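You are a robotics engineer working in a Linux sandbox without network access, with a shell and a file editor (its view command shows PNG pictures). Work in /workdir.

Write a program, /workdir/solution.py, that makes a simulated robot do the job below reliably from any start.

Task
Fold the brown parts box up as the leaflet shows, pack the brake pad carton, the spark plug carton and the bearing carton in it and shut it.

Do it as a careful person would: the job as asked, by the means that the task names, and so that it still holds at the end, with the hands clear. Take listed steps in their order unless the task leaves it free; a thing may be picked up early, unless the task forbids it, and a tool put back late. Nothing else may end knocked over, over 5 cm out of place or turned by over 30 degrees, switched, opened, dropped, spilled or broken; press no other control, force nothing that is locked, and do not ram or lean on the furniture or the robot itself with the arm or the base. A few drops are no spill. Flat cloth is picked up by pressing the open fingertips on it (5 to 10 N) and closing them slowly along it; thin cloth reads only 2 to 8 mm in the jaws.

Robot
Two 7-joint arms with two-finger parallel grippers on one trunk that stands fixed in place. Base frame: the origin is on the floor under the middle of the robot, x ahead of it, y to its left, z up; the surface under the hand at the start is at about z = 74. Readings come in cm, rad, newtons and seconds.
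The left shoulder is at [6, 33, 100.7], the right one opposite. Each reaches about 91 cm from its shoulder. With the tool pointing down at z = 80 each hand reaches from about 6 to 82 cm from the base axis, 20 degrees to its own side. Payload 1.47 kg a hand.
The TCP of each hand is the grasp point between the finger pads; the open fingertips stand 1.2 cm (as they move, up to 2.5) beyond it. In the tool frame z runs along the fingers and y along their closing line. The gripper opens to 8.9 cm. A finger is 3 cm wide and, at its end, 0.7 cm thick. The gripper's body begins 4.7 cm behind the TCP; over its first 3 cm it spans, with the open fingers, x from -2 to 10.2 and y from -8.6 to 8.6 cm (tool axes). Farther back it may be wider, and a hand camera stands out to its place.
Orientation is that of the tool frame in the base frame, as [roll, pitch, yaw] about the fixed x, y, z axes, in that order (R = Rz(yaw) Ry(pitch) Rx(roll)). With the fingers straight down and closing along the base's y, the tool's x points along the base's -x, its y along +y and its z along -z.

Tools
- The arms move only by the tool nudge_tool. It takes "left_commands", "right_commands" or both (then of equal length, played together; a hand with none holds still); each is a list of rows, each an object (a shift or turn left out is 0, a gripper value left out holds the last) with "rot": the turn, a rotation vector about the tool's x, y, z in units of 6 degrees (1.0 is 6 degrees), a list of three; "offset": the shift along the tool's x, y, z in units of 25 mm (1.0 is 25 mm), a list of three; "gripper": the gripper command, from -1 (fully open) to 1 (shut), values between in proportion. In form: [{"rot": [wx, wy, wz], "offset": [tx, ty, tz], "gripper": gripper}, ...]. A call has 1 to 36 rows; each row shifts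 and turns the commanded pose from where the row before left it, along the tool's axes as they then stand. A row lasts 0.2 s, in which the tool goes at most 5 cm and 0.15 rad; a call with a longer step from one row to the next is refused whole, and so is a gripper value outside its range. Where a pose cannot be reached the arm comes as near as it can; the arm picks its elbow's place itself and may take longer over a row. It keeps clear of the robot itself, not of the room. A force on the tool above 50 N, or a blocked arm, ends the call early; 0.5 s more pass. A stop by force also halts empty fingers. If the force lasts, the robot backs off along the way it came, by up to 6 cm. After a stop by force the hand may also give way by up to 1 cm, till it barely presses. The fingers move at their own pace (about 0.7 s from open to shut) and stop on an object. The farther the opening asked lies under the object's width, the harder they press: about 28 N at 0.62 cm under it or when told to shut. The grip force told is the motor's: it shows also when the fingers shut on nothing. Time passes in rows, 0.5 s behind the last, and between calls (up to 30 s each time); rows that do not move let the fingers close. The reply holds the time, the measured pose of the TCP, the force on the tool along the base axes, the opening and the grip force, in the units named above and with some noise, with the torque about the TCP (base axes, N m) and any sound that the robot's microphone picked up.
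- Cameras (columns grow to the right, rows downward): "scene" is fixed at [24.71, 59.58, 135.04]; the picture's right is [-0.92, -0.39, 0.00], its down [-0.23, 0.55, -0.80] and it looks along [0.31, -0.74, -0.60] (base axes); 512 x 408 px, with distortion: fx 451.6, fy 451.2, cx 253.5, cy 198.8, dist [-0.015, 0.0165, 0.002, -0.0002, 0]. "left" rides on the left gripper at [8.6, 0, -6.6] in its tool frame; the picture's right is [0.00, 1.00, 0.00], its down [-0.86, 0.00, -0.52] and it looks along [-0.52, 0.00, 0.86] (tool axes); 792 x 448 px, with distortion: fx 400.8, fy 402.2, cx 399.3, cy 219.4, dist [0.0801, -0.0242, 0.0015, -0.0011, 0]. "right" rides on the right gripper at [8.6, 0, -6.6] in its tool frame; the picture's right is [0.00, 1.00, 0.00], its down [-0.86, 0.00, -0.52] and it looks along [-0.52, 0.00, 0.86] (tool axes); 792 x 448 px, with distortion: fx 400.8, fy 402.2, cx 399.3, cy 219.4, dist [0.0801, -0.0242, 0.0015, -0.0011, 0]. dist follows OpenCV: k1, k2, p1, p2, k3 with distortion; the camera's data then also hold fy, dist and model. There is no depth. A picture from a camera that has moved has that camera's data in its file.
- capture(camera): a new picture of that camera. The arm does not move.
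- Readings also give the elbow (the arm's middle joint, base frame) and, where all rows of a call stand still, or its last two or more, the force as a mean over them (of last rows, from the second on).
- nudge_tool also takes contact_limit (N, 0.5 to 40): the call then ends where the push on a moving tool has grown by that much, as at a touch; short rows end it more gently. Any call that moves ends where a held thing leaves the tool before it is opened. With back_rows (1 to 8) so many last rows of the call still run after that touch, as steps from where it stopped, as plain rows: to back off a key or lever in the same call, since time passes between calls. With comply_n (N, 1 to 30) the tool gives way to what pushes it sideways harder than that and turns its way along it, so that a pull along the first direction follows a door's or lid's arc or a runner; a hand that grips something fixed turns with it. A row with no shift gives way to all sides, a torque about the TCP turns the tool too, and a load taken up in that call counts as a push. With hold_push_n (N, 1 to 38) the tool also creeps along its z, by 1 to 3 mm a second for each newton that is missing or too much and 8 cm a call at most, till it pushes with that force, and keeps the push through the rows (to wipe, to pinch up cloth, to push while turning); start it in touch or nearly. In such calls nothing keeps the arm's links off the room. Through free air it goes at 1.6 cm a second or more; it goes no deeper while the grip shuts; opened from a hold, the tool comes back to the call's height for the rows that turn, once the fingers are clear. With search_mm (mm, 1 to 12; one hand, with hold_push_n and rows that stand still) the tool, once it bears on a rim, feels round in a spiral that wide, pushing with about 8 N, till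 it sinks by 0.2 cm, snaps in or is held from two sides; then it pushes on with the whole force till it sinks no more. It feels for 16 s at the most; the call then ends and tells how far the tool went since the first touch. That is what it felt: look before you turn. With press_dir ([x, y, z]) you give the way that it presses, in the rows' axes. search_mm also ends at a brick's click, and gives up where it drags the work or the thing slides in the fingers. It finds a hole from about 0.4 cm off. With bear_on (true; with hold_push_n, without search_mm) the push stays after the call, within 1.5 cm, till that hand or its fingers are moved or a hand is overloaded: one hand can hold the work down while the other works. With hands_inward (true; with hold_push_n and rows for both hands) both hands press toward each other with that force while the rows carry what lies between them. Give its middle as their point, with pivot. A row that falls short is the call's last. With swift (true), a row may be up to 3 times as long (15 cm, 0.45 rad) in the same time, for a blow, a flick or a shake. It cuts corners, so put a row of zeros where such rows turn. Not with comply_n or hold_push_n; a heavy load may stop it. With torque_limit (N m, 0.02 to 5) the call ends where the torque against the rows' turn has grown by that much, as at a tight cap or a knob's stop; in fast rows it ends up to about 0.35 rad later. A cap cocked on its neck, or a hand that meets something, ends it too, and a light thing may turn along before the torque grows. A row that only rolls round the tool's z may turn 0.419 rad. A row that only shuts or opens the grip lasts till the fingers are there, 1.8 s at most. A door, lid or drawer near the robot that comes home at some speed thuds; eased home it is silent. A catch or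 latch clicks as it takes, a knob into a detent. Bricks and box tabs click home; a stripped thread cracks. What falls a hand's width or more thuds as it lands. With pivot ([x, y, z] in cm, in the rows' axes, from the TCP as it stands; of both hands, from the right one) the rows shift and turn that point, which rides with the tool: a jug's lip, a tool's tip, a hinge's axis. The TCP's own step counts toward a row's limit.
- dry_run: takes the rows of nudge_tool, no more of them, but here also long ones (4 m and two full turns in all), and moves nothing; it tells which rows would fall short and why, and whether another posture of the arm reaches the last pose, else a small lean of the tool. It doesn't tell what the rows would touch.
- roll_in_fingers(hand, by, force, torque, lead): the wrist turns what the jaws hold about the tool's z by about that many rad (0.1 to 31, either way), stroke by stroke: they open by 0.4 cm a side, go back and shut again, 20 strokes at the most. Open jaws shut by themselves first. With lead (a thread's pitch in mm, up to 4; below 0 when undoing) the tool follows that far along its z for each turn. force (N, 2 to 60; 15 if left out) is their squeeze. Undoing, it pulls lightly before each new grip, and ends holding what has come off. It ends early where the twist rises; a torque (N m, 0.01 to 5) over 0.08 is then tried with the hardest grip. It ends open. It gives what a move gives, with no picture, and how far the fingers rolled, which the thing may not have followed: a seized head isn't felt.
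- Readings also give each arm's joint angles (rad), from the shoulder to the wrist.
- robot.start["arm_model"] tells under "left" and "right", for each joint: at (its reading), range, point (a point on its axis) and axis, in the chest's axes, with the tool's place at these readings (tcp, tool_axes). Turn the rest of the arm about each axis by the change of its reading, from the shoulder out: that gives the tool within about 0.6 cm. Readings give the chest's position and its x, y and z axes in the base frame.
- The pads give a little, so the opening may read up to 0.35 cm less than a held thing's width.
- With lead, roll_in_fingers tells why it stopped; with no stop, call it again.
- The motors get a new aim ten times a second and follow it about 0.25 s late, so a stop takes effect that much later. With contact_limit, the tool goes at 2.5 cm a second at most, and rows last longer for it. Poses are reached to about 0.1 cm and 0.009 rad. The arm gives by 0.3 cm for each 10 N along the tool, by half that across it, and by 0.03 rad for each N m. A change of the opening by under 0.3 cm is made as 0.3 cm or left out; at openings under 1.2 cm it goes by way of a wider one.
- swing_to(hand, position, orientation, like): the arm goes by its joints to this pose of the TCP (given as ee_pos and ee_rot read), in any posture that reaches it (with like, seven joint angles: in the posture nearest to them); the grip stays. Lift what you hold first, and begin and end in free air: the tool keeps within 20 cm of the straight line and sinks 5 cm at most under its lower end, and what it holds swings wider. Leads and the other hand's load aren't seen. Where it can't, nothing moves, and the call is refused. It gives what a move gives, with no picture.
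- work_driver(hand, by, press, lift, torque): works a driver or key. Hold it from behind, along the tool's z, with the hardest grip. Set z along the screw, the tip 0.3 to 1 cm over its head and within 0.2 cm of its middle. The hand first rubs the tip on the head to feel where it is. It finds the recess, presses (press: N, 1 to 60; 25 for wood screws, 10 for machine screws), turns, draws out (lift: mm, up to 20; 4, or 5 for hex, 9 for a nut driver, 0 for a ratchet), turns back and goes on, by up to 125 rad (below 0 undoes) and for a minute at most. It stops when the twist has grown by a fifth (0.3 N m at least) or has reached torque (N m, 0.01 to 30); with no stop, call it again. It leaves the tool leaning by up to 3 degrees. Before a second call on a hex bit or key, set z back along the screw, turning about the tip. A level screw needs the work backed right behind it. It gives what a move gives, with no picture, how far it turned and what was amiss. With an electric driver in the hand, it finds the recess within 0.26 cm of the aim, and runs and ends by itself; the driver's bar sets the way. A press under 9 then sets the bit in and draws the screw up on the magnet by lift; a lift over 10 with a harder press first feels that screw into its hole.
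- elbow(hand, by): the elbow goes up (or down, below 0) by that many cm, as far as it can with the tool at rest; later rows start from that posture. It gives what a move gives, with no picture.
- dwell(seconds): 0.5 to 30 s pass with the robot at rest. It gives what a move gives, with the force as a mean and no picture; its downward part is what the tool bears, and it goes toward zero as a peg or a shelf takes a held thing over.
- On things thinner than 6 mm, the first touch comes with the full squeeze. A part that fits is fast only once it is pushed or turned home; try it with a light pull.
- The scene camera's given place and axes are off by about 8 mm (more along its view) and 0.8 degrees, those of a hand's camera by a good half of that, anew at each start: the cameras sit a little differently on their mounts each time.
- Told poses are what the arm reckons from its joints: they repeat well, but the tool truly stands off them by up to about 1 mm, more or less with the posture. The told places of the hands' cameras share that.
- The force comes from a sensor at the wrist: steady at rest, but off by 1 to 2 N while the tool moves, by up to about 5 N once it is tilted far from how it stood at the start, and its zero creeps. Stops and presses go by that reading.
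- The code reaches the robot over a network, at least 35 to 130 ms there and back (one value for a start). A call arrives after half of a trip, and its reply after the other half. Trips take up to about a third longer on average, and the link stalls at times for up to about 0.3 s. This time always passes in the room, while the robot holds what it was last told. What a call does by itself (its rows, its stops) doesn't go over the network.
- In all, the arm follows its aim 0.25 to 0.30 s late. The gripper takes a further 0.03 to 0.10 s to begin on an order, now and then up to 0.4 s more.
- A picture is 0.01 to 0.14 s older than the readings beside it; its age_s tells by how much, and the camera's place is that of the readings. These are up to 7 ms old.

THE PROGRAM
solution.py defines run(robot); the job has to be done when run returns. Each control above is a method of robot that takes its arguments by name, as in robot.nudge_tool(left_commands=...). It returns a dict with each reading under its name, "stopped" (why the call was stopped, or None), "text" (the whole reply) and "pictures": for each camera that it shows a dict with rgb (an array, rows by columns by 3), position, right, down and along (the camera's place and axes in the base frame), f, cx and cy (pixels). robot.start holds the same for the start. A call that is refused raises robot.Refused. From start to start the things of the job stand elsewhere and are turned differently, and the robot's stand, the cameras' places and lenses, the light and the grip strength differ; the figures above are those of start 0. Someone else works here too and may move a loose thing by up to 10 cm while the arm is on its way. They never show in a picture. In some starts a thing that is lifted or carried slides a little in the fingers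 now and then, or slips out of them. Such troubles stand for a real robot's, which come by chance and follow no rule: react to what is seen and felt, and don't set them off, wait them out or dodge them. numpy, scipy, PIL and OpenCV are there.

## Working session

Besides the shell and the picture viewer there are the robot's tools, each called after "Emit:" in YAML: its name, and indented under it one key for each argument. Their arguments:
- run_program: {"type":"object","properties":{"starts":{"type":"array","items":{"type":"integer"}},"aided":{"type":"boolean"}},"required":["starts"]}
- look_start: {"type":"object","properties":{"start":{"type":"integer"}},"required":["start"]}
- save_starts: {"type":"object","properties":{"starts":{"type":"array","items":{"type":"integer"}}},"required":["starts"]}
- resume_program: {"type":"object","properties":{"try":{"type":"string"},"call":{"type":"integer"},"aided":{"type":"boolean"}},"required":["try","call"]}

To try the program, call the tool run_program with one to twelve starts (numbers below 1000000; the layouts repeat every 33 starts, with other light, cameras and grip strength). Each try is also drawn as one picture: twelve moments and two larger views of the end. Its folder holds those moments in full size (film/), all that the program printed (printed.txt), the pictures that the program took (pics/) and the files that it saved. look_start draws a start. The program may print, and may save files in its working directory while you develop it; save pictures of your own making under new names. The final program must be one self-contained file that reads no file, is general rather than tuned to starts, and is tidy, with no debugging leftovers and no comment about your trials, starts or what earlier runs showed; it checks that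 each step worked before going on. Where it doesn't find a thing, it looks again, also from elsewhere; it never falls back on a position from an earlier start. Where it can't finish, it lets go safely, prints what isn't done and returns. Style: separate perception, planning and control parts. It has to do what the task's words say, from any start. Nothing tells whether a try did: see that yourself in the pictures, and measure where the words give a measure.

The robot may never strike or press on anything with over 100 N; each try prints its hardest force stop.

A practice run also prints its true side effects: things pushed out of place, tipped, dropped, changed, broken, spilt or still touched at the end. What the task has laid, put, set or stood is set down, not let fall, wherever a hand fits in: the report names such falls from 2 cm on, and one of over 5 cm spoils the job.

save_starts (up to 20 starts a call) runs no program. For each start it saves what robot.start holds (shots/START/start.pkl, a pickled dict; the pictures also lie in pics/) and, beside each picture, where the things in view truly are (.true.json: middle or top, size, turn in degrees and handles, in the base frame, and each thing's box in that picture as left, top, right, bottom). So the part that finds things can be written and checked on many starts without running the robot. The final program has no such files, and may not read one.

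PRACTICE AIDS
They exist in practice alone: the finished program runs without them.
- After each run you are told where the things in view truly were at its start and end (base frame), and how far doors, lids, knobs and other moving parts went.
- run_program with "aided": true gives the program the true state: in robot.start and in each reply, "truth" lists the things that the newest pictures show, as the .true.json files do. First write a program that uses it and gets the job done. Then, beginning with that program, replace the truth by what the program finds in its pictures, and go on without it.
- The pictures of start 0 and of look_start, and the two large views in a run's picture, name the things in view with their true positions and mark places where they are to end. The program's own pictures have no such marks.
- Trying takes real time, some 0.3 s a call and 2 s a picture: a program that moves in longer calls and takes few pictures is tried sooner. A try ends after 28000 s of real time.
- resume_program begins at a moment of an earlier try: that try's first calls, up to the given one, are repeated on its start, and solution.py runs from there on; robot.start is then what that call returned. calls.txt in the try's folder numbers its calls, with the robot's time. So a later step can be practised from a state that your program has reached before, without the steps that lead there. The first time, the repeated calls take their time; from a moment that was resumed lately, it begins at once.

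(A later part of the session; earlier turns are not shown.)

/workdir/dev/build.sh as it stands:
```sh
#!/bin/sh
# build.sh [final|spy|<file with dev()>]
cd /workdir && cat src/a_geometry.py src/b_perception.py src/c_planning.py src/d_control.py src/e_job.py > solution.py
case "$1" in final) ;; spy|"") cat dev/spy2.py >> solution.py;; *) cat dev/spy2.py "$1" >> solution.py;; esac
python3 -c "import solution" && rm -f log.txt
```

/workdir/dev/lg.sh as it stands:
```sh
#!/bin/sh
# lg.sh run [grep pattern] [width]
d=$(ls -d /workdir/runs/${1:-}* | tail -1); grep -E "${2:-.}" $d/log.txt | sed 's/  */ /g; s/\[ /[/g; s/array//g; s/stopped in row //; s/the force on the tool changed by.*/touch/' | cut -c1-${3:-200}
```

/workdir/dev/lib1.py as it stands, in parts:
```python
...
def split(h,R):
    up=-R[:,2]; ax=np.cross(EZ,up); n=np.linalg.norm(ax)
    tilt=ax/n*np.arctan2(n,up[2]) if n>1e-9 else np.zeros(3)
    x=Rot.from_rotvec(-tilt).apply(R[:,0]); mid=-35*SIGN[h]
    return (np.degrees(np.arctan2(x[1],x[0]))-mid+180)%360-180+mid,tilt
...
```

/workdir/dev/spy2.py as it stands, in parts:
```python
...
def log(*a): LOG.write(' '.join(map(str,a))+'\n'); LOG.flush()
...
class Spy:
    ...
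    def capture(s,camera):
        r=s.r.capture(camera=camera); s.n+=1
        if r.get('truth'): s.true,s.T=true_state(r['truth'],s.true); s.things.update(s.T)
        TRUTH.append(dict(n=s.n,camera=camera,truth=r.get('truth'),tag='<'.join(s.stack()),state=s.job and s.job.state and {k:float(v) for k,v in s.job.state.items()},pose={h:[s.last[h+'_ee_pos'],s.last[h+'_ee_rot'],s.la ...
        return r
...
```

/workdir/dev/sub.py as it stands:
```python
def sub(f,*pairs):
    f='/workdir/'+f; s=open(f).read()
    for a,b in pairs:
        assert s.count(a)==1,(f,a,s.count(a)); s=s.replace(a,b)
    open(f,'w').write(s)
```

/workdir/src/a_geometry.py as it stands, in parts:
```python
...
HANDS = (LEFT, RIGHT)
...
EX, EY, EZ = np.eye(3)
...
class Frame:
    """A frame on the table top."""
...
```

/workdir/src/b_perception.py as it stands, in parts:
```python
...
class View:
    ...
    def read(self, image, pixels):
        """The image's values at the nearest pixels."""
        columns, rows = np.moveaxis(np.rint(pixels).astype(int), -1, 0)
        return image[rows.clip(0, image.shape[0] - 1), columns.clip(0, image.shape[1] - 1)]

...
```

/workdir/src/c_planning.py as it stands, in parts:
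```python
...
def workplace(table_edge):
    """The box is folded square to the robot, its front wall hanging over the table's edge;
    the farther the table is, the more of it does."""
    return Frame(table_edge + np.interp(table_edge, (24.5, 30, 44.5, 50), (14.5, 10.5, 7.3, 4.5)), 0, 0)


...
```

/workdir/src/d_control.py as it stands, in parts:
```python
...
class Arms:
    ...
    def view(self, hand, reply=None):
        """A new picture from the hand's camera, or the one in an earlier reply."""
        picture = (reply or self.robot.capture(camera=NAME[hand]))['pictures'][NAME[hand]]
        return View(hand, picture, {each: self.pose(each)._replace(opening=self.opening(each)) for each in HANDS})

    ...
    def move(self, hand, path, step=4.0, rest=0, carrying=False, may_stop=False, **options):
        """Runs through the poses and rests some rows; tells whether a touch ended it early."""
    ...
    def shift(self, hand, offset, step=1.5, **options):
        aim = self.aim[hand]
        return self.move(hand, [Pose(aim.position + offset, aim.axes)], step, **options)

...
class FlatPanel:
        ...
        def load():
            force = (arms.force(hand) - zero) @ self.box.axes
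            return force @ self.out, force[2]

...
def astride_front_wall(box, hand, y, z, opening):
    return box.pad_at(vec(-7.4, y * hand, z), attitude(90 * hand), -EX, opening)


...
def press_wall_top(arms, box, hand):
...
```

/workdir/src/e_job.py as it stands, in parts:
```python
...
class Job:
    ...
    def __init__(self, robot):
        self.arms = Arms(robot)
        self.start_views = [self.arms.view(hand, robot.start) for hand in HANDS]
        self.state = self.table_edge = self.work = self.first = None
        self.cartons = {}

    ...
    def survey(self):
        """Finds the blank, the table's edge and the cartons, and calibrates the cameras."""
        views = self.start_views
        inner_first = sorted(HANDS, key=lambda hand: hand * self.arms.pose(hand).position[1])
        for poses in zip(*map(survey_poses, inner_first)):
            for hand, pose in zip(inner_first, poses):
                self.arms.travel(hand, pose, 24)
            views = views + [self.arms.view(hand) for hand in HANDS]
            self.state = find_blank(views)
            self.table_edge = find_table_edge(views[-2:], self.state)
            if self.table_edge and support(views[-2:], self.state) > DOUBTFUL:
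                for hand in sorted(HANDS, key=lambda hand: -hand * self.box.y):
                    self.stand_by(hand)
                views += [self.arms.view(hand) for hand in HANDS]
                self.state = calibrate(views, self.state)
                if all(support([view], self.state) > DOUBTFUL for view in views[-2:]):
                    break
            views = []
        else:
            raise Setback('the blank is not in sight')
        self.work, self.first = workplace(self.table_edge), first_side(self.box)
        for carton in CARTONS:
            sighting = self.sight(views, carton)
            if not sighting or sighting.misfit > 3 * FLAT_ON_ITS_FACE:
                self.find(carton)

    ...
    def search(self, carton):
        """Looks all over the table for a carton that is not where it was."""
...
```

```bash
cd /workdir && dev/lg.sh 040_start43 . 210 | awk '/== roll the front/,/FINAL/' | sed 's/ q \[[^]]*\]//' | cut -c1-200
```

```text
== roll the front wall over and lock it 385
 103 276.0 l shift<ease_off<travel [1.43 4.48 3.48] F [-0.2 -0.3 0. ] op 0.0 16.5 
 104 280.8 l travel<look<lock [3.96 13.95 22.03] F [-0. -0.6 0.1] op 8.88 0.0 
LOOK 105 #22 left lock_front [47.59 0.33 -0.02] err [-0.23 0.35 0.02] sup 0.60 {}
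 106 284.7 l travel<pinch_side<lock [1.55 9.12 4.02] F [0. -0.4 0. ] op 5.0 0.1 
 107 286.1 l grip<pinch_side<lock [1.54 9.13 4.03] F [0.3 -0.6 0.1] op 0.27 20.0 
LOOK 108 #23 right lock_front [47.67 0.01 0.29] err [-0.16 -0.13 0.44] sup 0.65 {}
 109 291.2 r travel<roll_wall_top<lock [-17.78 -8.46 4.55] F [-0.1 0.1 0.6] op 6.01 0.1 
 110 295.6 r roll_wall_top<lock<lock_front [-7.3 -9.61 7.24] F [-1.8 -0.2 0.7] op 6.01 0.4 
 111 297.4 r roll_wall_top<lock<lock_front [-7.1 -8.01 7.23] F [-3.5 -3.4 4.1] op 6.09 0.7 
 112 300.2 r roll_wall_top<lock<lock_front [-4.91 -8.02 4.51] F [-1.2 -1.8 9.7] op 6.11 2.9 
 113 301.4 l grip<lock<lock_front [1.51 9.44 4.02] F [-0. -0.6 0. ] op 3.99 0.1 
 114 305.3 l travel<take_over_inner_wall<lock [-5.6 3.04 8.44] F [-0.1 -0.4 0.1] op 3.59 0.1 
 115 307.7 l take_over_inner_wall<lock<lock_front [-5.39 2.87 5.69] F [0.5 0.1 5.8] op 3.67 1.3 
 116 309.5 r shift<lock<lock_front [-5.17 -9.52 9.17] F [0.4 0.4 0.3] op 5.92 0.1 
 117 314.5 r travel<look<lock [3.88 -14.11 22.07] F [0. 0. 0.3] op 8.88 0.0 
LOOK 118 #24 right lock_front [47.86 0.35 0.79] err [-0.14 0.04 -0.01] sup 0.59 {front wall: (92, 91), wall top: (97, 98), inner wall: (13, 13)}
 119 318.4 r travel<pinch_side<lock [1.52 -9.15 3.97] F [0.1 -0. 0.4] op 5.0 0.0 
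 120 319.8 r grip<pinch_side<lock [1.5 -9.17 3.95] F [-0. -0.7 0.8] op 0.27 20.2 
 121 322.1 l squeeze_inner_wall<lock<lock_front [-5.62 1.15 4.03] F [-0.5 -0.2 1.2] op 3.28 2.9 ['7 (left hand): the held thing left the tool; the commanded pose is now the ']
 122 323.9 l squeeze_inner_wall<lock<lock_front [-5.67 0.94 3.07] F [0.4 -0.7 4.1] op 3.23 2.2 
 123 325.3 l squeeze_inner_wall<lock<lock_front [-6.03 0.96 2.95] F [0.3 -0.1 2.6] op 2.52 10.2 
 124 327.2 l squeeze_inner_wall<lock<lock_front [-6.3 0.94 2.97] F [1. -0.9 2.9] op 2.16 12.8 
 125 328.6 l squeeze_inner_wall<lock<lock_front [-6.42 0.99 3. ] F [2.8 -0.9 2.1] op 1.91 17.7 
 126 330.1 l squeeze_inner_wall<lock<lock_front [-6.74 0.99 3. ] F [1.9 -0.1 3.7] op 1.32 17.2 
 127 331.3 l squeeze_inner_wall<lock<lock_front [-6.83 0.99 3.05] F [-0. -0.5 0. ] op 3.49 0.0 
 128 332.9 l shift<squeeze_inner_wall<lock [-6.82 0.96 10.07] F [-0. -1.1 -0.2] op 3.49 0.1 
 129 334.2 l travel<press_wall_top<lock [-6.61 3.01 9.91] F [-0.2 -0.7 0. ] op 0.0 19.4 
 130 335.8 l press_wall_top<lock<lock_front [-6.64 3. 7.71] F [-0.3 -0.6 0. ] op 0.0 18.9 
 131 338.0 l press_wall_top<lock<lock_front [-6.6 2.96 7.03] F [-4.5 2.3 12.1] op 0.0 17.1 
 132 339.4 l press_wall_top<lock<lock_front [-6.65 2.98 9.94] F [-0.6 -0.5 -0.1] op 0.0 18.6 
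 133 340.6 r grip<lock<lock_front [1.58 -9.28 3.94] F [-0.1 0.2 0.4] op 3.99 0.1 
 134 342.9 l travel<stand_by<check [3.99 14.07 22.03] F [-0.1 -0.7 0. ] op 8.88 0.0 
 135 347.1 r travel<look<check [4.13 -14.04 22.01] F [0. 0. 0.3] op 8.84 0.1 
LOOK 136 #25 right lock_front [47.92 0.23 1.02] err [-0.12 0.01 0.1 ] sup 0.55 {front wall: (89, 89), wall top: (80, 71), inner wall: (95, 105)}
== raise the back wall 501
 137 352.1 r travel<hold_down<hold [17.83 -4.2 3.09] F [0.3 0.3 0.2] op 0.0 18.1 
 138 354.9 r press<hold_down<hold [17.51 -4.28 2.55] F [7. 3.3 31.4] op 0.0 18.6 
LOOK 139 #26 left raise_back [47.88 0.52 1.26] err [-0.16 0.3 0.38] sup 0.65 {}
 140 360.4 l travel<grip_tray<raise_back_wall [1.41 9.11 3.21] F [-0.1 -0.7 0.3] op 3.49 0.1 
 141 361.7 l grip<grip_tray<raise_back_wall [1.41 9.06 3.26] F [-1.1 -2.3 2.5] op 0.27 19.9 
 142 366.6 l raise_back_wall<rear<insist_on_fold [9.31 8.95 6.34] F [-3.5 -4.4 2.8] op 0.32 20.3 
 143 369.2 l raise_back_wall<rear<insist_on_fold [4.8 9.07 6.24] F [-2.8 -3.7 0. ] op 0.32 20.7 
 144 370.2 l grip<raise_back_wall<rear [4.94 9.2 6.25] F [-0.3 -0.6 0. ] op 3.49 0.0 
 145 371.4 l shift<raise_back_wall<rear [7.93 9.18 9.71] F [-0.2 -0.6 0.1] op 3.49 0.1 
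 146 375.6 l travel<look<insist_on_fold [4.05 13.95 22.08] F [-0.1 -0.5 0. ] op 8.88 0.0 
LOOK 147 left raise_back LOST {x: 48, yaw: 1, floor: 30, front wall: 89, wall top: 71, inner wall: 58, Lside: 84, Lfront ear: 83, Lback ear: 92, Rside: 84, Rfront ear: 90, Rback ear: 92}
LOOK 147 left raise_back LOST {x: 48, yaw: 1, floor: 30, front wall: 89, wall top: 71, inner wall: 58, Lside: 84, Lfront ear: 83, Lback ear: 92, Rside: 84, Rfront ear: 90, Rback ear: 92}
 148 377.7 l travel<look<insist_on_fold [-0.97 17.01 27.04] F [-0.2 -0.6 0. ] op 8.88 0.1 
LOOK 149 left raise_back LOST {x: 48, floor: 30, front wall: 89, wall top: 71, inner wall: 58, Lside: 84, Lfront ear: 83, Lback ear: 92, Rside: 84, Rfront ear: 83, Rback ear: 92}
LOOK 149 left raise_back LOST {x: 48, floor: 30, front wall: 89, wall top: 71, inner wall: 58, Lside: 84, Lfront ear: 83, Lback ear: 92, Rside: 84, Rfront ear: 83, Rback ear: 92}
 150 380.5 l travel<look<insist_on_fold [7.98 13. 27.94] F [-0.5 -0.4 0. ] op 8.88 0.0 
LOOK 151 left raise_back LOST {x: 48, yaw: 1, floor: 30, front wall: 89, wall top: 71, inner wall: 58, Lside: 84, Lfront ear: 83, Lback ear: 92, Rside: 84, Rfront ear: 83, Rback ear: 92}
LOOK 151 left raise_back LOST {x: 48, yaw: 1, floor: 30, front wall: 89, wall top: 71, inner wall: 58, Lside: 84, Lfront ear: 83, Lback ear: 92, Rside: 84, Rfront ear: 83, Rback ear: 92}
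PRINT SETBACK raise the back wall the box does not look as expected
 154 384.3 r shift<ease_off<let_go [17.78 -4.52 3.04] F [0.4 -0. -0.1] op 0.0 18.2 
 155 385.7 r let_go<let_go [17.79 -4.52 3.07] F [0.4 0.4 0.7] op 1.47 0.1 
 156 389.7 r shift<let_go<let_go [17.74 -4.56 16.02] F [0.4 -0. 0.2] op 1.47 0.0 
FINAL 39.39999999999993 {x: np.float64(47.6), y: np.float64(0.3), yaw: np.float64(0.7), floor: 30.4, front wall: 89.4, wall top: 70.6, inner wall: 57.9, back wall: 0.0, lid: 0.1, flap: 0.1, Lside: 83.
```

```bash
cd /workdir && for r in 040_start41 040_start34 040_start33 040_start40 040_start36 040_start35 040_start37 039_start9; do echo $r; dev/lg.sh $r 'squeeze|press_wall|catch|lock_front \[|PRINT' 260 | sed 's/ q \[[^]]*\]//; s/<lock<lock_front//; s/_inner_wall//' | grep -v -E 'travel|shift|\{\}|wall top: \(9[5-9]' | cut -c1-135; done
```

```text
040_start41
 81 252.6 l roll_wall_top [-7.29 9.53 7.15] F [-1.7 -0.5 0.6] op 6.04 0.6 
 82 254.4 l roll_wall_top [-7.04 7.98 7.11] F [-2.9 2.8 2.4] op 6.08 0.7 
 83 257.3 l roll_wall_top [-4.91 7.86 4.39] F [0.5 1. 9.4] op 6.16 3.7 
 84 258.5 r grip [1.46 -9.32 4.01] F [-0.2 0. -0.5] op 4.02 0.1 
 86 265.0 r take_over [-5.46 -2.96 5.76] F [0.1 -0.2 4.9] op 3.63 1.0 
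 92 280.4 r squeeze [-5.75 -1.01 3.08] F [-0.6 -0.2 2.9] op 3.28 3.5 
 93 281.9 r squeeze [-6.11 -1.07 2.96] F [-0.9 0.3 -0.4] op 2.54 10.6 
 94 283.9 r squeeze [-6.28 -1.07 3.05] F [1.5 0.6 1.2] op 2.3 14.1 
 95 285.8 r squeeze [-6.56 -1.02 3.04] F [0.3 0.3 2.2] op 1.79 14.9 
 96 287.3 r squeeze [-6.86 -1.03 3.03] F [1.1 0.7 2.3] op 1.09 13.2 
 97 288.5 r squeeze [-6.88 -1.03 3.13] F [-0.3 0.1 -0.4] op 3.47 0.1 
 100 293.2 r press_wall_top [-6.67 -2.96 7.69] F [-0.2 0.2 -0.6] op 0.0 20.9 
 101 295.5 r press_wall_top [-6.6 -3.01 7.1 ] F [-4.6 -4.2 13.2] op 0.0 18.6 
 102 296.9 r press_wall_top [-6.67 -2.98 9.89] F [-0.3 0.3 -0.6] op 0.0 20.7 
 103 298.2 l grip [1.51 9.13 4.01] F [0.2 -0.4 0.2] op 4.02 0.0 
LOOK 106 #17 left lock_front [44.43 0.02 -0.77] err [0.08 0.09 -0.09] sup 0.58 {front wall: (88, 91), wall top: (81, 70), inner wall: (
040_start34
 93 274.5 r roll_wall_top [-7.31 -9.56 7.2 ] F [-2.1 0.1 1. ] op 6.08 0.6 
 94 276.8 r roll_wall_top [-7.08 -7.94 7.13] F [-3.1 -2. 2. ] op 6.04 0.5 
 95 279.6 r roll_wall_top [-5. -7.93 4.42] F [-0.2 -1.7 8.9] op 6.17 2.9 
 96 280.6 l grip [1.44 9.12 4.09] F [-0.4 -0. 0.1] op 4.0 0.1 
 98 286.8 l take_over [-5.47 2.92 5.62] F [0.5 2.5 6. ] op 3.67 1.3 
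 104 302.2 l squeeze [-5.73 0.89 2.99] F [2.7 0.3 2.3] op 3.31 1.8 
 105 303.6 l squeeze [-6.01 0.93 2.87] F [2.2 0.5 0.3] op 2.52 8.5 
 106 305.0 l squeeze [-6.23 0.89 2.96] F [3.3 0.8 0.5] op 2.28 12.4 
 107 306.4 l squeeze [-6.47 0.92 2.96] F [4.1 -0.4 0.2] op 1.96 15.2 
 108 307.8 l squeeze [-6.74 0.88 2.95] F [4.3 0.7 1.6] op 1.44 14.0 
 109 309.0 l squeeze [-6.92 0.91 3.05] F [2. 0.2 -0.4] op 3.52 0.9 
 112 313.6 l press_wall_top [-6.62 3.07 7.84] F [-0.7 -0.1 0.7] op 0.0 17.8 
 113 315.8 l press_wall_top [-6.38 2.98 7.06] F [1.8 3.4 9.8] op 0.0 16.1 
 114 317.2 l press_wall_top [-6.68 3.06 9.95] F [-0.1 0.1 0. ] op 0.0 18.0 
 115 318.4 r grip [1.57 -9.12 4.07] F [-0.1 -0.3 0.1] op 4.0 0.2 
LOOK 118 #20 right lock_front [40.64 0.05 0.08] err [1.08 0.01 -0.08] sup 0.70 {front wall: (51, 91), wall top: (64, 58), inner wall: (
LOOK 120 #21 right lock_front [40.62 0.04 0.08] err [-0.07 -0. -0.12] sup 0.73 {front wall: (52, 52), wall top: (61, 58), inner wall: (
LOOK 122 #22 right lock_front [40.63 0.05 0.08] err [-0.06 0. -0.14] sup 0.73 {front wall: (51, 52), wall top: (62, 58), inner wall: (5
PRINT Setback: the left hand fell short of its goal.
 128 341.1 l let_go<let_go<lock_front [-8.51 2.97 6.4 ] F [-0.2 0.2 0.3] op 8.83 0.0 
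 130 345.7 r let_go<let_go<lock_front [1.5 -9.15 4. ] F [0.4 -0.2 -0.1] op 1.8 0.0 
LOOK 134 #25 right lock_front [40.65 0.05 -0.12] err [-0.07 0.03 -0.16] sup 0.70 {front wall: (50, 51), wall top: (63, 58), inner wall:
LOOK 136 #26 right lock_front [40.65 0.04 -0.15] err [-0.08 0.02 -0.2 ] sup 0.71 {front wall: (51, 51), wall top: (63, 58), inner wall:
LOOK 138 #27 right lock_front [40.66 0.04 -0.12] err [-0.06 0.03 -0.13] sup 0.72 {front wall: (50, 51), wall top: (63, 58), inner wall:
 144 373.0 l catch [-3.72 2.89 6.37] F [-3.1 0.4 -0.3] op 8.88 0.7 
 145 376.0 l catch [-6.52 2.88 6.68] F [-1.5 0.3 -0.4] op 3.79 0.1 
 146 378.6 l catch [-5.69 2.85 5.49] F [-1.6 0.1 2.2] op 3.55 0.6 
 147 381.8 l squeeze [-5.87 0.91 3. ] F [-0.4 -1.1 1.4] op 3.08 1.2 
 148 383.2 l squeeze [-6.14 0.91 2.95] F [-1.6 0.2 0.3] op 2.23 2.1 
 149 384.6 l squeeze [-6.37 0.89 2.97] F [-0.4 0.4 0.2] op 1.88 7.2 
 150 386.0 l squeeze [-6.56 0.84 3. ] F [1. 0.4 0.5] op 1.63 11.4 
 151 387.4 l squeeze [-6.9 0.89 3.01] F [1.8 -1.1 0. ] op 0.96 9.8 
 152 388.6 l squeeze [-6.96 0.84 3.13] F [-0. 0.3 0.3] op 3.48 0.0 
 155 393.2 l press_wall_top [-6.63 3.01 7.72] F [-0.3 0.1 0.6] op 0.0 18.1 
 156 395.4 l press_wall_top [-6.48 2.97 7.07] F [-1.7 4.5 12.4] op 0.0 16.1 ['heard: click, click']
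 157 396.8 l press_wall_top [-6.63 2.99 9.96] F [-0.4 0.3 0.3] op 0.0 17.7 
 158 398.0 r grip [1.37 -9.13 3.95] F [0.3 0.2 -0.2] op 4.0 0.0 
LOOK 161 #30 right lock_front [40.66 -0.13 -0.32] err [-1.17 0.02 -0.11] sup 0.55 {front wall: (91, 51), wall top: (81, 81), inner wall
040_start33
 107 283.6 r roll_wall_top [-7.27 -9.49 7.2 ] F [-3.2 0.8 1.7] op 6.08 1.2 
 108 285.9 r roll_wall_top [-7.04 -7.89 7.22] F [-3.8 -2.2 3.7] op 5.92 1.3 
 109 288.6 r roll_wall_top [-4.9 -8.04 4.52] F [-2.4 -3.1 10.9] op 5.96 3.7 
 110 289.8 l grip [1.48 9.29 3.9 ] F [0.1 -0.1 -0.4] op 4.0 0.0 
 112 296.2 l take_over [-5.35 2.94 5.72] F [1.2 1.1 6.3] op 3.68 1.6 
 118 311.1 l squeeze [-5.69 1. 3.07] F [1.4 0.9 2.9] op 3.16 2.3 
 119 312.5 l squeeze [-6.05 0.96 2.97] F [0.7 2. 0.8] op 2.44 14.8 
 120 314.4 l squeeze [-6.32 0.96 3.02] F [-0.2 1.7 2.3] op 1.92 11.7 
 121 315.8 l squeeze [-6.57 0.99 3.03] F [1.4 0.6 1.8] op 1.44 14.1 
 122 317.1 l squeeze [-6.83 0.97 3.03] F [1.9 0.8 0.4] op 0.92 18.0 
 123 318.3 l squeeze [-6.86 0.97 3.12] F [-0.2 0.1 -0.5] op 3.52 0.0 
 126 322.8 l press_wall_top [-6.65 3.07 7.76] F [0.1 0.3 -0.6] op 0.0 20.0 
 127 324.9 l press_wall_top [-6.49 2.99 7.07] F [-1.5 4.1 13.1] op 0.0 22.0 ['heard: click, click']
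 128 326.3 l press_wall_top [-6.58 3.06 9.99] F [-0.3 -0.1 -0.4] op 0.0 19.9 
 129 327.5 r grip [1.53 -9.16 4.07] F [-0.1 0. 0. ] op 4.0 0.1 
LOOK 132 #23 right lock_front [40.68 0.25 0.41] err [-0.07 0.01 0.05] sup 0.56 {front wall: (90, 89), wall top: (81, 81), inner wall: (
040_start40
 94 269.2 l roll_wall_top [-7.33 9.61 7.13] F [-2. -1.1 0.2] op 5.99 0.3 
 95 271.1 l roll_wall_top [-7.12 7.97 7.09] F [-2.6 2.4 2.1] op 6.03 1.1 
 96 273.9 l roll_wall_top [-4.96 7.9 4.45] F [-1.3 1.1 11.9] op 6.14 4.0 
 97 275.2 r grip [1.54 -9.26 3.95] F [-0.1 -0.2 0.7] op 4.0 0.0 
 99 281.6 r take_over [-5.43 -2.91 5.75] F [0.8 -2.2 7. ] op 3.63 1.1 
 105 297.1 r squeeze [-5.68 -0.89 3.09] F [0.6 -0.4 3.3] op 3.26 2.4 
 106 298.5 r squeeze [-6.05 -0.92 2.93] F [0.8 0.2 0.9] op 2.52 11.3 
 107 300.5 r squeeze [-6.28 -0.96 2.98] F [2. 1.1 2.2] op 2.18 16.6 
 108 302.5 r squeeze [-6.53 -0.94 3.01] F [2.5 1.3 1.8] op 1.7 14.6 
 109 303.9 r squeeze [-6.78 -0.94 3.01] F [2.4 0.8 3. ] op 0.93 16.4 
 110 305.1 r squeeze [-6.86 -0.96 3.11] F [0.1 0.2 0.5] op 3.55 0.0 
 113 309.9 r press_wall_top [-6.68 -2.95 7.68] F [0. 0. 0.7] op 0.0 22.4 
 114 312.1 r press_wall_top [-6.57 -2.92 7.05] F [-2.3 -3.6 11.4] op 0.0 22.2 ['heard: click, click']
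 115 313.6 r press_wall_top [-6.68 -2.97 9.89] F [0. 0. 0.3] op 0.0 22.9 
 116 314.8 l grip [1.41 9.13 4.11] F [0.4 -0.4 0.3] op 4.0 0.1 
LOOK 119 #20 left lock_front [43.87 -0.06 -0.69] err [-0.13 0.02 0.17] sup 0.53 {front wall: (90, 91), wall top: (82, 81), inner wall: 
040_start36
 81 245.1 l roll_wall_top [-7.26 9.55 7.19] F [-3.1 -0.6 0.1] op 6.09 0.8 
 82 247.4 l roll_wall_top [-7.1 7.95 7.05] F [-3.9 1.9 0. ] op 6.12 0.3 
 83 250.2 l roll_wall_top [-5.01 7.87 4.48] F [-1.5 0.3 9.8] op 6.29 4.2 
 84 251.4 r grip [1.36 -9.32 4.01] F [-0.2 -0. 0. ] op 4.01 0.1 
 86 257.8 r take_over [-5.41 -3.02 5.69] F [1. -1.6 6.4] op 3.67 1.4 
 92 273.9 r squeeze [-5.75 -1.04 3.04] F [-0.4 -0.4 4.2] op 3.26 2.9 
 93 275.2 r squeeze [-6.1 -1.08 2.92] F [-1.3 -2.3 0.4] op 2.52 13.2 
 94 277.2 r squeeze [-6.34 -1.06 3. ] F [-0.5 -2. 0.4] op 2.18 14.6 
 95 279.1 r squeeze [-6.59 -1.09 2.99] F [-0.4 -1.7 0.4] op 1.67 15.2 
 96 280.5 r squeeze [-6.88 -1.06 2.95] F [-0.9 -2.4 0.6] op 0.92 14.5 
 97 281.7 r squeeze [-6.86 -0.97 3.11] F [-0.2 0.2 0.1] op 3.43 0.0 
 100 286.2 r press_wall_top [-6.67 -2.97 7.67] F [-0. 0.2 0.3] op 0.0 22.9 
 101 288.4 r press_wall_top [-6.52 -3.02 7.06] F [-2.5 -3.5 11.6] op 0.0 21.6 ['heard: click, click']
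 102 289.8 r press_wall_top [-6.7 -3.01 9.93] F [-0.2 0.2 0.1] op 0.0 22.7 
 103 291.0 l grip [1.46 9.28 3.97] F [-0.1 -0.1 -0.6] op 4.01 0.1 
LOOK 106 #17 left lock_front [40.55 0.39 -2.59] err [-0.01 0.07 -0.12] sup 0.58 {front wall: (89, 91), wall top: (82, 81), inner wall: 
040_start35
PRINT Setback: the right hand was stopped.
 123 322.1 l roll_wall_top [-7.29 9.61 7.23] F [-2.3 -0.1 -0.1] op 6.0 0.8 
 124 323.9 l roll_wall_top [-7.07 8.15 7.15] F [-5.2 5.4 4. ] op 6.08 1.1 
 125 326.8 l roll_wall_top [-4.72 8.39 4.93] F [-5.1 12.3 23.3] op 6.5 12.2 
 126 327.8 r grip [1.39 -9.08 4. ] F [0.1 0.1 0.4] op 3.99 0.0 
 128 334.4 r take_over [-5.51 -2.95 5.63] F [0.2 -0.4 3.1] op 3.61 0.6 ['8 (left hand): the held thing left the tool; the commanded pos
 129 335.2 r take_over [-5.53 -2.97 5.52] F [0. 0.3 4.5] op 3.61 0.3 
 135 350.5 r squeeze [-5.77 -1.05 2.9 ] F [1.8 -0.8 2.3] op 3.15 2.7 
 136 352.4 r squeeze [-6.07 -1.05 2.86] F [0.4 -1.5 1.9] op 2.43 11.3 
 137 354.5 r squeeze [-6.31 -1.06 2.9 ] F [-0.1 -0.7 0.4] op 2.01 15.3 
 138 355.9 r squeeze [-6.55 -1.02 2.92] F [1.1 -1.3 0.7] op 1.56 18.3 
 139 357.8 r squeeze [-6.83 -1.03 2.88] F [1.9 -0.7 0.4] op 0.91 20.1 
 140 359.1 r squeeze [-6.9 -1.01 3. ] F [0.1 0. 0.4] op 3.53 0.0 
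 143 363.7 r press_wall_top [-6.64 -2.97 7.67] F [-0.1 -0. 0.5] op 0.0 20.9 
 144 365.9 r press_wall_top [-6.48 -2.94 7.06] F [-2. -3.5 11.5] op 0.0 21.9 ['heard: click, click']
 145 367.3 r press_wall_top [-6.67 -3. 9.92] F [-0.3 -0.1 0.3] op 0.0 20.2 
 146 368.5 l grip [1.49 9.1 4. ] F [0.2 0.5 0.2] op 3.99 0.0 
LOOK 149 #27 left lock_front [41.12 -0.93 -0.61] err [-0.09 -0.05 0.08] sup 0.52 {front wall: (90, 89), wall top: (82, 82), inner wall:
PRINT Setback: the fingers met something above the brake pad carton.
040_start37
 107 286.8 r roll_wall_top [-7.21 -9.47 7.13] F [-2.5 1.1 1.5] op 5.98 1.0 
 108 288.6 r roll_wall_top [-7.08 -7.95 7.12] F [-4.1 -4.9 4.5] op 6.09 1.2 
 109 291.4 r roll_wall_top [-5.02 -7.76 4.52] F [-2.5 -1.6 12.7] op 6.29 5.6 
 110 293.0 l grip [1.63 9.36 4.06] F [0.5 0.7 -0.1] op 4.01 0.0 
 112 299.4 l take_over [-5.36 3.03 5.7 ] F [2.1 2.7 6.6] op 3.67 0.8 
 119 315.4 l squeeze [-5.53 1.66 4.71] F [1. -1.3 -0.9] op 3.4 4.1 ['6 (left hand): the held thing left the tool; the commanded pose is
 120 317.2 l squeeze [-5.61 1.1 3.85] F [0.6 0.9 1.2] op 3.33 2.0 ['5 (left hand): the held thing left the tool; the commanded pose is 
 121 319.0 l squeeze [-5.73 0.98 2.88] F [2.7 0.6 2.7] op 3.26 2.2 
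 122 321.0 l squeeze [-6.09 1. 2.91] F [2.1 1.3 0.4] op 2.52 11.5 
 123 322.9 l squeeze [-6.32 1. 2.95] F [3.5 0.4 1.8] op 2.07 14.5 
 124 324.3 l squeeze [-6.64 1.02 2.91] F [2.4 1.2 2.5] op 1.5 12.4 
 125 325.7 l squeeze [-6.88 0.98 2.9 ] F [2. 1.5 2.3] op 0.92 15.3 
 126 326.9 l squeeze [-6.92 0.97 3.04] F [0.3 0.8 0. ] op 3.57 0.1 
 129 331.5 l press_wall_top [-6.68 3.08 7.72] F [0.7 0.5 0. ] op 0.0 22.8 
 130 333.7 l press_wall_top [-6.54 2.98 7.08] F [-1.8 4.9 12. ] op 0.0 21.6 ['heard: click, click']
 131 335.1 l press_wall_top [-6.71 3.03 9.93] F [0.9 0.7 0. ] op 0.0 22.4 
 132 336.3 r grip [1.55 -9.38 4.04] F [0.2 0.3 0.1] op 4.01 0.0 
LOOK 135 #23 right lock_front [40.6 -0.23 1.17] err [0.06 0.02 -0.08] sup 0.56 {front wall: (89, 91), wall top: (82, 82), inner wall: (
039_start9
 105 297.8 l roll_wall_top [-7.28 9.54 7.24] F [-3.2 0.7 -0.6] op 6.0 0.6 
 106 299.7 l roll_wall_top [-7.04 8. 7.22] F [-4.6 3.9 3.4] op 6.05 0.5 
 107 302.5 l roll_wall_top [-4.87 7.91 4.56] F [-0.6 2.2 7.5] op 6.05 2.7 
 108 303.8 r grip [1.74 -9.37 4. ] F [0.3 -0.2 0. ] op 4.0 0.1 
 110 310.2 r take_over [-5.32 -3. 5.8 ] F [1.4 -1.8 7.2] op 3.68 1.6 
 116 325.6 r squeeze [-5.66 -1.02 2.99] F [0.3 -0.6 3.4] op 3.2 2.9 
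 117 327.6 r squeeze [-6.07 -1.02 2.92] F [-0.1 -2.4 2. ] op 2.48 14.3 
 118 329.6 r squeeze [-6.28 -1.01 2.93] F [1.6 -2.2 1.3] op 2.12 15.6 
 119 331.1 r squeeze [-6.57 -1.05 2.9 ] F [1. -1.4 2.1] op 1.52 14.2 
 120 332.5 r squeeze [-6.83 -1.03 2.9 ] F [2.8 -0.6 1.4] op 0.97 14.1 
 121 333.7 r squeeze [-6.92 -1.05 3. ] F [-0.3 -0.2 0.1] op 3.45 0.1 
 124 338.6 r press_wall_top [-6.65 -3.04 7.72] F [0. 0.1 -0.5] op 0.0 22.6 
 125 340.8 r press_wall_top [-6.54 -3. 7.12] F [-1.8 -2.3 9.3] op 0.0 21.7 ['heard: click, click']
 126 342.3 r press_wall_top [-6.67 -3.01 9.94] F [-0.5 -0.3 -0.4] op 0.0 23.0 
 127 343.3 l grip [1.47 9.16 4. ] F [-0.8 0. -0.3] op 4.0 0.0 
LOOK 130 #23 left lock_front [51.95 -0.73 0.31] err [-0.03 -0.11 0.34] sup 0.56 {front wall: (89, 91), wall top: (82, 81), inner wall: 
```

```bash
cd /workdir && dev/lg.sh 040_start34 . 230 | sed -n '/LOOK 122/,/ 144 /p' | cut -c1-190; echo; dev/lg.sh 040_start35 . 330 | sed -n '/== fold in the ears/,/ 80 /p'; dev/lg.sh 040_start35 . 200 | sed -n '/== pack/,/ 219 /p'
```

```text
LOOK 122 #22 right lock_front [40.63 0.05 0.08] err [-0.06 0. -0.14] sup 0.73 {front wall: (51, 52), wall top: (62, 58), inner wall: (50, 51)}
LOOK 123 #23 left lock_front [40.7 0.01 -0.03] err [0. -0.03 -0.25] sup 0.69 {}
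 124 336.1 r travel<pinch_side<lock [1.47 -9.14 4. ] F [0.3 -0.1 -0.1] op 4.99 0.1 q [-90 -23 125 135 32 36 10] 
 125 337.5 r grip<pinch_side<lock [1.46 -9.15 3.99] F [0.4 0.3 0.1] op 0.29 18.5 q [-90 -23 125 135 32 36 10] 
LOOK 126 #24 left lock_front [40.71 0.02 -0.29] err [-0.02 0. -0.34] sup 0.71 {}
 127 339.9 l travel<catch_inner_wall<lock [-8.52 3. 6.37] F [-0.4 0.3 0.2] op 8.83 0.1 q [-101 -1 152 151 -38 22 175] ['left hand out of reach, approached as far as the arm can: row 7 (row 7
PRINT Setback: the left hand fell short of its goal.
 128 341.1 l let_go<let_go<lock_front [-8.51 2.97 6.4 ] F [-0.2 0.2 0.3] op 8.83 0.0 q [-101 -1 152 151 -38 22 175] 
 129 344.3 l shift<let_go<let_go [-8.59 2.98 16.07] F [-0.4 0.2 0.1] op 8.83 0.0 q [-97 17 152 147 -34 43 169] 
 130 345.7 r let_go<let_go<lock_front [1.5 -9.15 4. ] F [0.4 -0.2 -0.1] op 1.8 0.0 q [-90 -23 125 135 32 36 10] 
 131 349.3 r shift<let_go<let_go [1.54 -9.14 16.01] F [0. -0.4 -0.5] op 1.8 0.0 q [-70 9 105 131 -11 52 42] 
 132 351.5 l travel<stand_by<check [3.94 13.99 22.07] F [-0.1 0.2 0.1] op 8.83 0.0 q [-95 13 124 125 -12 62 125] 
 133 355.1 r travel<look<check [3.99 -14.03 21.97] F [0.1 0.2 0.2] op 8.88 0.0 q [-93 13 122 125 -12 63 126] 
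LOOK 134 #25 right lock_front [40.65 0.05 -0.12] err [-0.07 0.03 -0.16] sup 0.70 {front wall: (50, 51), wall top: (63, 58), inner wall: (48, 51)}
 135 357.1 r travel<look<check [-0.87 -17. 27.03] F [0.6 0.1 -0.2] op 8.88 0.1 q [-101 30 136 129 -21 74 135] 
LOOK 136 #26 right lock_front [40.65 0.04 -0.15] err [-0.08 0.02 -0.2 ] sup 0.71 {front wall: (51, 51), wall top: (63, 58), inner wall: (49, 51)}
 137 359.9 r travel<look<check [8. -12.96 27.99] F [0.3 -0.2 0.2] op 8.88 0.0 q [-89 3 116 110 -3 72 118] 
LOOK 138 #27 right lock_front [40.66 0.04 -0.12] err [-0.06 0.03 -0.13] sup 0.72 {front wall: (50, 51), wall top: (63, 58), inner wall: (49, 51)}
LOOK 139 #28 left lock_front [40.72 -0. -0.23] err [-0. -0.02 -0.24] sup 0.73 {}
 140 365.4 r travel<pinch_side<lock [1.44 -9.33 3.94] F [0.4 0. 0.3] op 4.99 0.1 q [-96 -20 131 136 27 34 14] 
 141 366.9 r grip<pinch_side<lock [1.43 -9.33 3.94] F [0.3 -0.1 0.1] op 0.29 19.1 q [-96 -20 131 136 27 34 14] 
LOOK 142 #29 left lock_front [40.74 -0.19 -0.34] err [-0.02 -0.03 -0.01] sup 0.71 {}
 143 369.8 l travel<catch_inner_wall<lock [-8.66 3.15 4.7 ] F [-0.3 0.2 0.1] op 8.83 0.1 q [-83 -5 134 151 -37 17 176] 
 144 373.0 l catch_inner_wall<lock<lock_front [-3.72 2.89 6.37] F [-3.1 0.4 -0.3] op 8.88 0.7 q [-86 -8 132 146 -31 17 166] 

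== fold in the ears 257
 73 186.6 r travel<fold_ear<fold [7.22 -13.27 4.65] F [-0. -0.1 0.1] op 0.0 22.5 q [7 17 18 130 -9 34 32] 
 74 190.2 r fold_ear<fold<insist_on_fold [5.08 -8.3 4.41] F [0.3 0.2 0.5] op 5.02 0.0 q [13 18 19 129 -10 34 40] 
 75 194.2 r fold_ear<fold<insist_on_fold [2.59 -8.69 4.7 ] F [-1.4 2.3 1.3] op 0.99 27.4 q [13 14 20 135 -8 32 39] 
 76 195.5 r fold_ear<fold<insist_on_fold [2.57 -8.68 4.95] F [-0. -0.3 0.5] op 2.47 0.1 q [14 14 20 134 -9 33 40] ['4 (left hand): the force on the tool passed its limit at 50 N (the readings']
PRINT Setback: the right hand was stopped.
 77 196.9 r let_go<let_go<insist_on_fold [2.55 -8.69 4.86] F [-0.1 0.2 0.4] op 3.99 0.2 q [14 14 20 134 -9 33 40] 
 78 200.3 r shift<let_go<let_go [2.62 -8.67 15.97] F [0.1 -0.2 0.1] op 3.99 0.1 q [12 0 21 129 0 51 34] 
 79 202.6 l shift<ease_off<let_go [0.87 3.48 5.96] F [0. 0.5 -0.3] op 0.0 0.0 q [-12 15 48 141 17 17 18] 
 80 204.0 l let_go<let_go<insist_on_fold [0.87 3.48 5.95] F [0. 0.5 -0.3] op 1.48 0.1 q [-12 15 48 141 17 17 18] 
== pack the cartons 840
 209 554.9 r travel<find<pack_one [4.01 -33.63 13.95] F [-0.6 -0. 0.6] op 8.89 0.0 q [-36 -9 34 141 7 47 -8] 
SEE 210 #35 brake pad carton (([44.27, -34.77, 125.84]), 'm0.08', ([0.17, -0.07, 0.84])) 
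 211 558.1 r travel<pick_up<take [3.07 -33.76 5.74] F [-0.5 0.1 0.6] op 7.56 0.0 q [-45 3 42 147 -4 31 54] 
 212 559.9 r pick_up<take<bring [3.36 -33.82 4.2 ] F [-0.8 -0.4 2.6] op 7.6 0.0 q [-44 7 40 147 -9 28 58] ['6 (right hand): touch
PRINT Setback: the fingers met something above the brake pad carton.
 213 561.3 r let_go<let_go<pack_one [3.38 -33.83 4.12] F [-0.6 0.1 0.5] op 8.89 0.0 q [-44 7 40 147 -10 28 58] 
 214 564.9 r shift<let_go<let_go [3.27 -33.78 16.03] F [-0.5 -0. 0.2] op 8.89 0.0 q [-41 -15 38 141 12 51 42] 
 215 568.2 r travel<find<check [4.05 -33.78 14.05] F [-0.5 -0. 0.4] op 8.89 0.1 q [-35 -9 32 140 6 47 -8] 
SEE 216 #36 brake pad carton (([47.4 , -30.33, 121.95]), 'm0.06', ([0.1 , -0.03, 0.95])) 
LOOK 217 #37 left pack [41.32 -0.93 -0.43] err [0.01 0.01 -0. ] sup 0.65 {}
 218 571.5 r travel<pick_up<take [6.33 -29.35 5.64] F [-0.8 -0.1 0.6] op 7.6 0.0 q [-33 9 36 140 -10 33 69] 
 219 573.6 r pick_up<take<bring [6.39 -29.35 3.59] F [-0.6 0.1 0.4] op 7.6 0.0 q [-34 14 36 140 -16 30 74] 
```

```bash
cd /workdir && python3 - <<'EOF'
exec(open('dev/sub.py').read())
sub('src/e_job.py',
("""        self.start_views = [self.arms.view(hand, robot.start) for hand in HANDS]
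""",""),
("""        views = self.start_views
""","""        views = [self.arms.view(hand, self.arms.robot.start) for hand in HANDS]
"""))
EOF
cat > dev/res.sh <<'EOF'
#!/bin/sh
# res.sh <run> <call> <dev file>: builds a spy solution that restores the job's state of that run at that call
cd /workdir && python3 - "$1" "$2" > /tmp/res_head.py <<'PY'
import sys,json,re
run,call=sys.argv[1],int(sys.argv[2]); T=json.load(open('runs/%s/truth.json'%run)); L=open('runs/%s/log.txt'%run).read()
st=next((t['state'] for t in T if t['n']>call and t['state']),T[-1]['state'])
edge=float(re.search(r'FINAL ([\d.]+)',L).group(1)); first=1 if re.search(r'LOOK \d+ #\d+ (\w+) fold_sides',L).group(1)=='left' else -1
C={}
for m in re.finditer(r'SEE (\d+) #\d+ (\w[\w ]+ carton) \(array\(\[(.*?)\]',L):
    if int(m.group(1))<=call: C[m.group(2)]=[float(x) for x in m.group(3).split(',')]
print('def restore(job):\n    job.state=%r\n    job.table_edge=%r; job.work=workplace(job.table_edge); job.first=%d\n    job.cartons={k:Frame(*v) for k,v in %r.items()}\n'%(st,edge,first,C))
PY
cat /tmp/res_head.py "$3" > /tmp/res_dev.py && dev/build.sh /tmp/res_dev.py
EOF
chmod +x dev/res.sh; sed -n 124,130p runs/040_start43/calls.txt | cut -c1-150
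cat > /tmp/d.py <<'EOF'
def dev(job,S):
    restore(job); arms=job.arms; hand=-job.first; box=job.box
    def astride(y,z,o): return astride_front_wall(box,hand,y,z,o)
    def t():
        arms.move(hand,[astride(1,0.42,1.0)._replace(opening=0)],0.4,rest=3)
        arms.move(hand,[astride(1,0.42,1.0)._replace(opening=0)],0.4,rest=8)
        arms.move(hand,[astride(1,0.42,0.4)._replace(opening=0)],0.4,rest=3)
        arms.move(hand,[astride(1,0.42,1.0)._replace(opening=0)],0.4,rest=3)
        S.capture('right')
        arms.move(hand, [astride(1, 0.6, 1.0)._replace(opening=3.5)], rest=2)
        arms.shift(hand, 7 * EZ)
        press_wall_top(arms,box,hand)
    return [('t',t)]
EOF
dev/res.sh 040_start43 126 /tmp/d.py
```

```text
124 327.2 s nudge_tool
125 328.6 s nudge_tool
126 330.1 s nudge_tool
127 331.3 s nudge_tool
128 332.9 s nudge_tool
129 334.2 s nudge_tool
130 335.8 s nudge_tool
```

Emit:
resume_program:
  try: "040_start43"
  call: 126
  aided: true

```text
start 43: the program ran to its end; ended at 346 s after 11 calls; force stops 0; side effects: kitbox right side is still touched; picture: runs/041_start43/film.png
truly, at the start (base frame, cm): brown parts box middle [55.4, -9.1, 74.1], turned -97.0 degrees; brake pad carton middle [57.2, -33.4, 75.3], turned -47.0 degrees; brown parts box inside top [55.5, -9.1, 74.3], turned -97.0 degrees; spark plug carton middle [54.4, 12.8, 75.2], turned 114.0 degrees; bearing carton middle [61.8, 19.2, 75.0], turned -80.0 degrees; brown parts box right side middle [54.1, -20.4, 74.1], turned to 0.0 degrees (shut 90.0, open 0.0); brown parts box right back ear middle [63.3, -21.4, 74.1], turned to 0.0 degrees (shut 90.0, open 0.0); brown parts box right front ear middle [44.6, -19.3, 74.1], turned to -0.0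 degrees (shut 90.0, open 0.0); brown parts box left front ear middle [47.2, 3.2, 74.1], turned to -0.0 degrees (shut 90.0, open 0.0); brown parts box right lid wing middle [72.5, -21.5, 74.1], turned to 0.0 degrees (shut 90.0, open 0.0); brown parts box left side middle [56.6, 2.1, 74.1], turned to 0.0 degrees (shut 90.0, open 0.0); brown parts box back wall middle [64.6, -10.2, 74.1], turned to -0.0 degrees (shut 90.0, open 0.0); brown parts box front wall middle [46.1, -8.1, 74.1], turned to -0.0 degrees (shut 90.0, open 0.0); brown parts box wall top middle [43.6, -7.8, 74.1], turned to -0.0 degrees (shut 90.0, open 0.0); brown parts box inner wall middle [41.2, -7.5, 74.1], turned to -0.0 degrees (shut 90.0, open 0.0); brown parts box lid middle [73.4, -11.2, 74.1], turned to 0.0 degrees (shut 90.0, open 0.0)
truly, at the end (base frame, cm): brown parts box middle [48.0, 0.2, 74.2], turned -89.0 degrees; brake pad carton middle [57.2, -33.4, 75.3], turned -47.0 degrees; brown parts box inside top [48.2, 0.2, 74.3], turned -89.0 degrees; spark plug carton middle [52.7, 24.8, 75.2], turned 113.0 degrees; bearing carton middle [61.6, 22.9, 75.0], turned -80.0 degrees; brown parts box right side middle [48.2, -8.9, 76.3], turned to 90.0 degrees (shut 90.0, open 0.0); brown parts box right back ear middle [54.8, -6.4, 76.3], turned to 92.9 degrees (shut 90.0, open 0.0); brown parts box wall top middle [41.2, 0.1, 78.5], turned to 81.1 degrees (shut 90.0, open 0.0); brown parts box inner wall middle [41.5, 0.1, 76.4], turned to 97.9 degrees (shut 90.0, open 0.0); brown parts box front wall middle [40.8, 0.1, 76.3], turned to 89.4 degrees (shut 90.0, open 0.0); brown parts box left front ear middle [41.1, 6.6, 76.4], turned to 89.5 degrees (shut 90.0, open 0.0); brown parts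 box right front ear middle [41.3, -6.3, 76.3], turned to 89.5 degrees (shut 90.0, open 0.0); brown parts box left side middle [47.9, 9.4, 76.3], turned to 88.7 degrees (shut 90.0, open 0.0); brown parts box back wall middle [57.3, 0.4, 74.2], turned to -0.1 degrees (shut 90.0, open 0.0); brown parts box left back ear middle [54.6, 7.1, 76.3], turned to 92.6 degrees (shut 90.0, open 0.0); brown parts box right lid wing middle [66.6, -9.8, 74.2], turned to 0.1 degrees (shut 90.0, open 0.0)
truly, parts that move: brown parts box right side turns from 90 (shut) to 0 (open) degrees: 0 at the start, 0 to 151.5 on the way, 90 at the end; brown parts box right back ear turns from 90 (shut) to 0 (open) degrees: 0 at the start, -44.2 to 172.1 on the way, 92.9 at the end; brown parts box right front ear turns from 90 (shut) to 0 (open) degrees: -0 at the start, -44.3 to 149.7 on the way, 89.5 at the end; brown parts box left front ear turns from 90 (shut) to 0 (open) degrees: -0 at the start, -46.5 to 148.2 on the way, 89.5 at the end; brown parts box right lid wing turns from 90 (shut) to 0 (open) degrees: 0 at the start, 0 to 0.1 on the way, 0.1 at the end; brown parts box left side turns from 90 (shut) to 0 (open) degrees: 0 at the start, 0 to 152.1 on the way, 88.7 at the end; brown parts box back wall turns from 90 (shut) to 0 (open) degrees: -0 at the start, -0.3 to 0.3 on the way, -0.1 at the end; brown parts box front wall turns from 90 (shut) to 0 (open) degrees: -0 at the start, -0 to 90.7 on the way, 89.4 at the end
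```

```bash
cd /workdir && dev/lg.sh 041 . 200 | sed 's/ q \[[^]]*\]//' | head -14;  python3 - <<'EOF'
import json
T=json.load(open('/workdir/runs/041_start43/truth.json'))
for t in T: print([(x['name'][16:],x['now']) for x in t['truth'] if 'now' in x and ('wall' in x['name'])])
EOF
```

```text
== t 0
 1 331.5 l t [-6.88 0.96 2.97] F [2.2 -1.1 3.7] op 0.92 23.3 
 2 333.9 l t [-6.89 0.96 2.96] F [2.5 -1.1 2.4] op 0.92 22.9 
 3 335.2 l t [-7.05 0.97 2.96] F [5. -1.4 1.9] op 0.97 23.2 
 4 336.6 l t [-6.95 0.97 2.95] F [2.4 -0.7 3.2] op 0.97 23.5 
 6 338.0 l t [-7.04 1.01 2.99] F [-0.4 -0.7 0. ] op 3.53 0.1 
 7 339.6 l shift<t [-6.93 1.05 10.04] F [-0. -0.4 -0.2] op 3.53 0.0 
 8 340.9 l travel<press_wall_top<t [-6.73 2.96 9.83] F [-0.2 -0.7 0. ] op 0.0 16.8 
 9 342.5 l press_wall_top<t [-6.62 3.03 7.71] F [-0.2 -0.5 0.1] op 0.0 17.1 
 10 344.7 l press_wall_top<t [-6.52 3.04 6.92] F [-1.9 1.8 9.4] op 0.0 17.4 ['heard: click, click']
 11 346.1 l press_wall_top<t [-6.67 3. 9.98] F [-0.2 -0.4 0.1] op 0.0 16.6 
FINAL 39.39999999999993 {x: np.float64(47.8), y: np.float64(0.2), yaw: np.float64(1.2), floor: 0.0, front wall: 89.9, wall top: 72.7, inner wall: 107.6, back wall: 0.0, lid: 0.0, flap: 0.0, Lside: 88.
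[('inner wall', 107.6), ('front wall', 89.9), ('wall top', 72.7), ('back wall', 0.0)]
```

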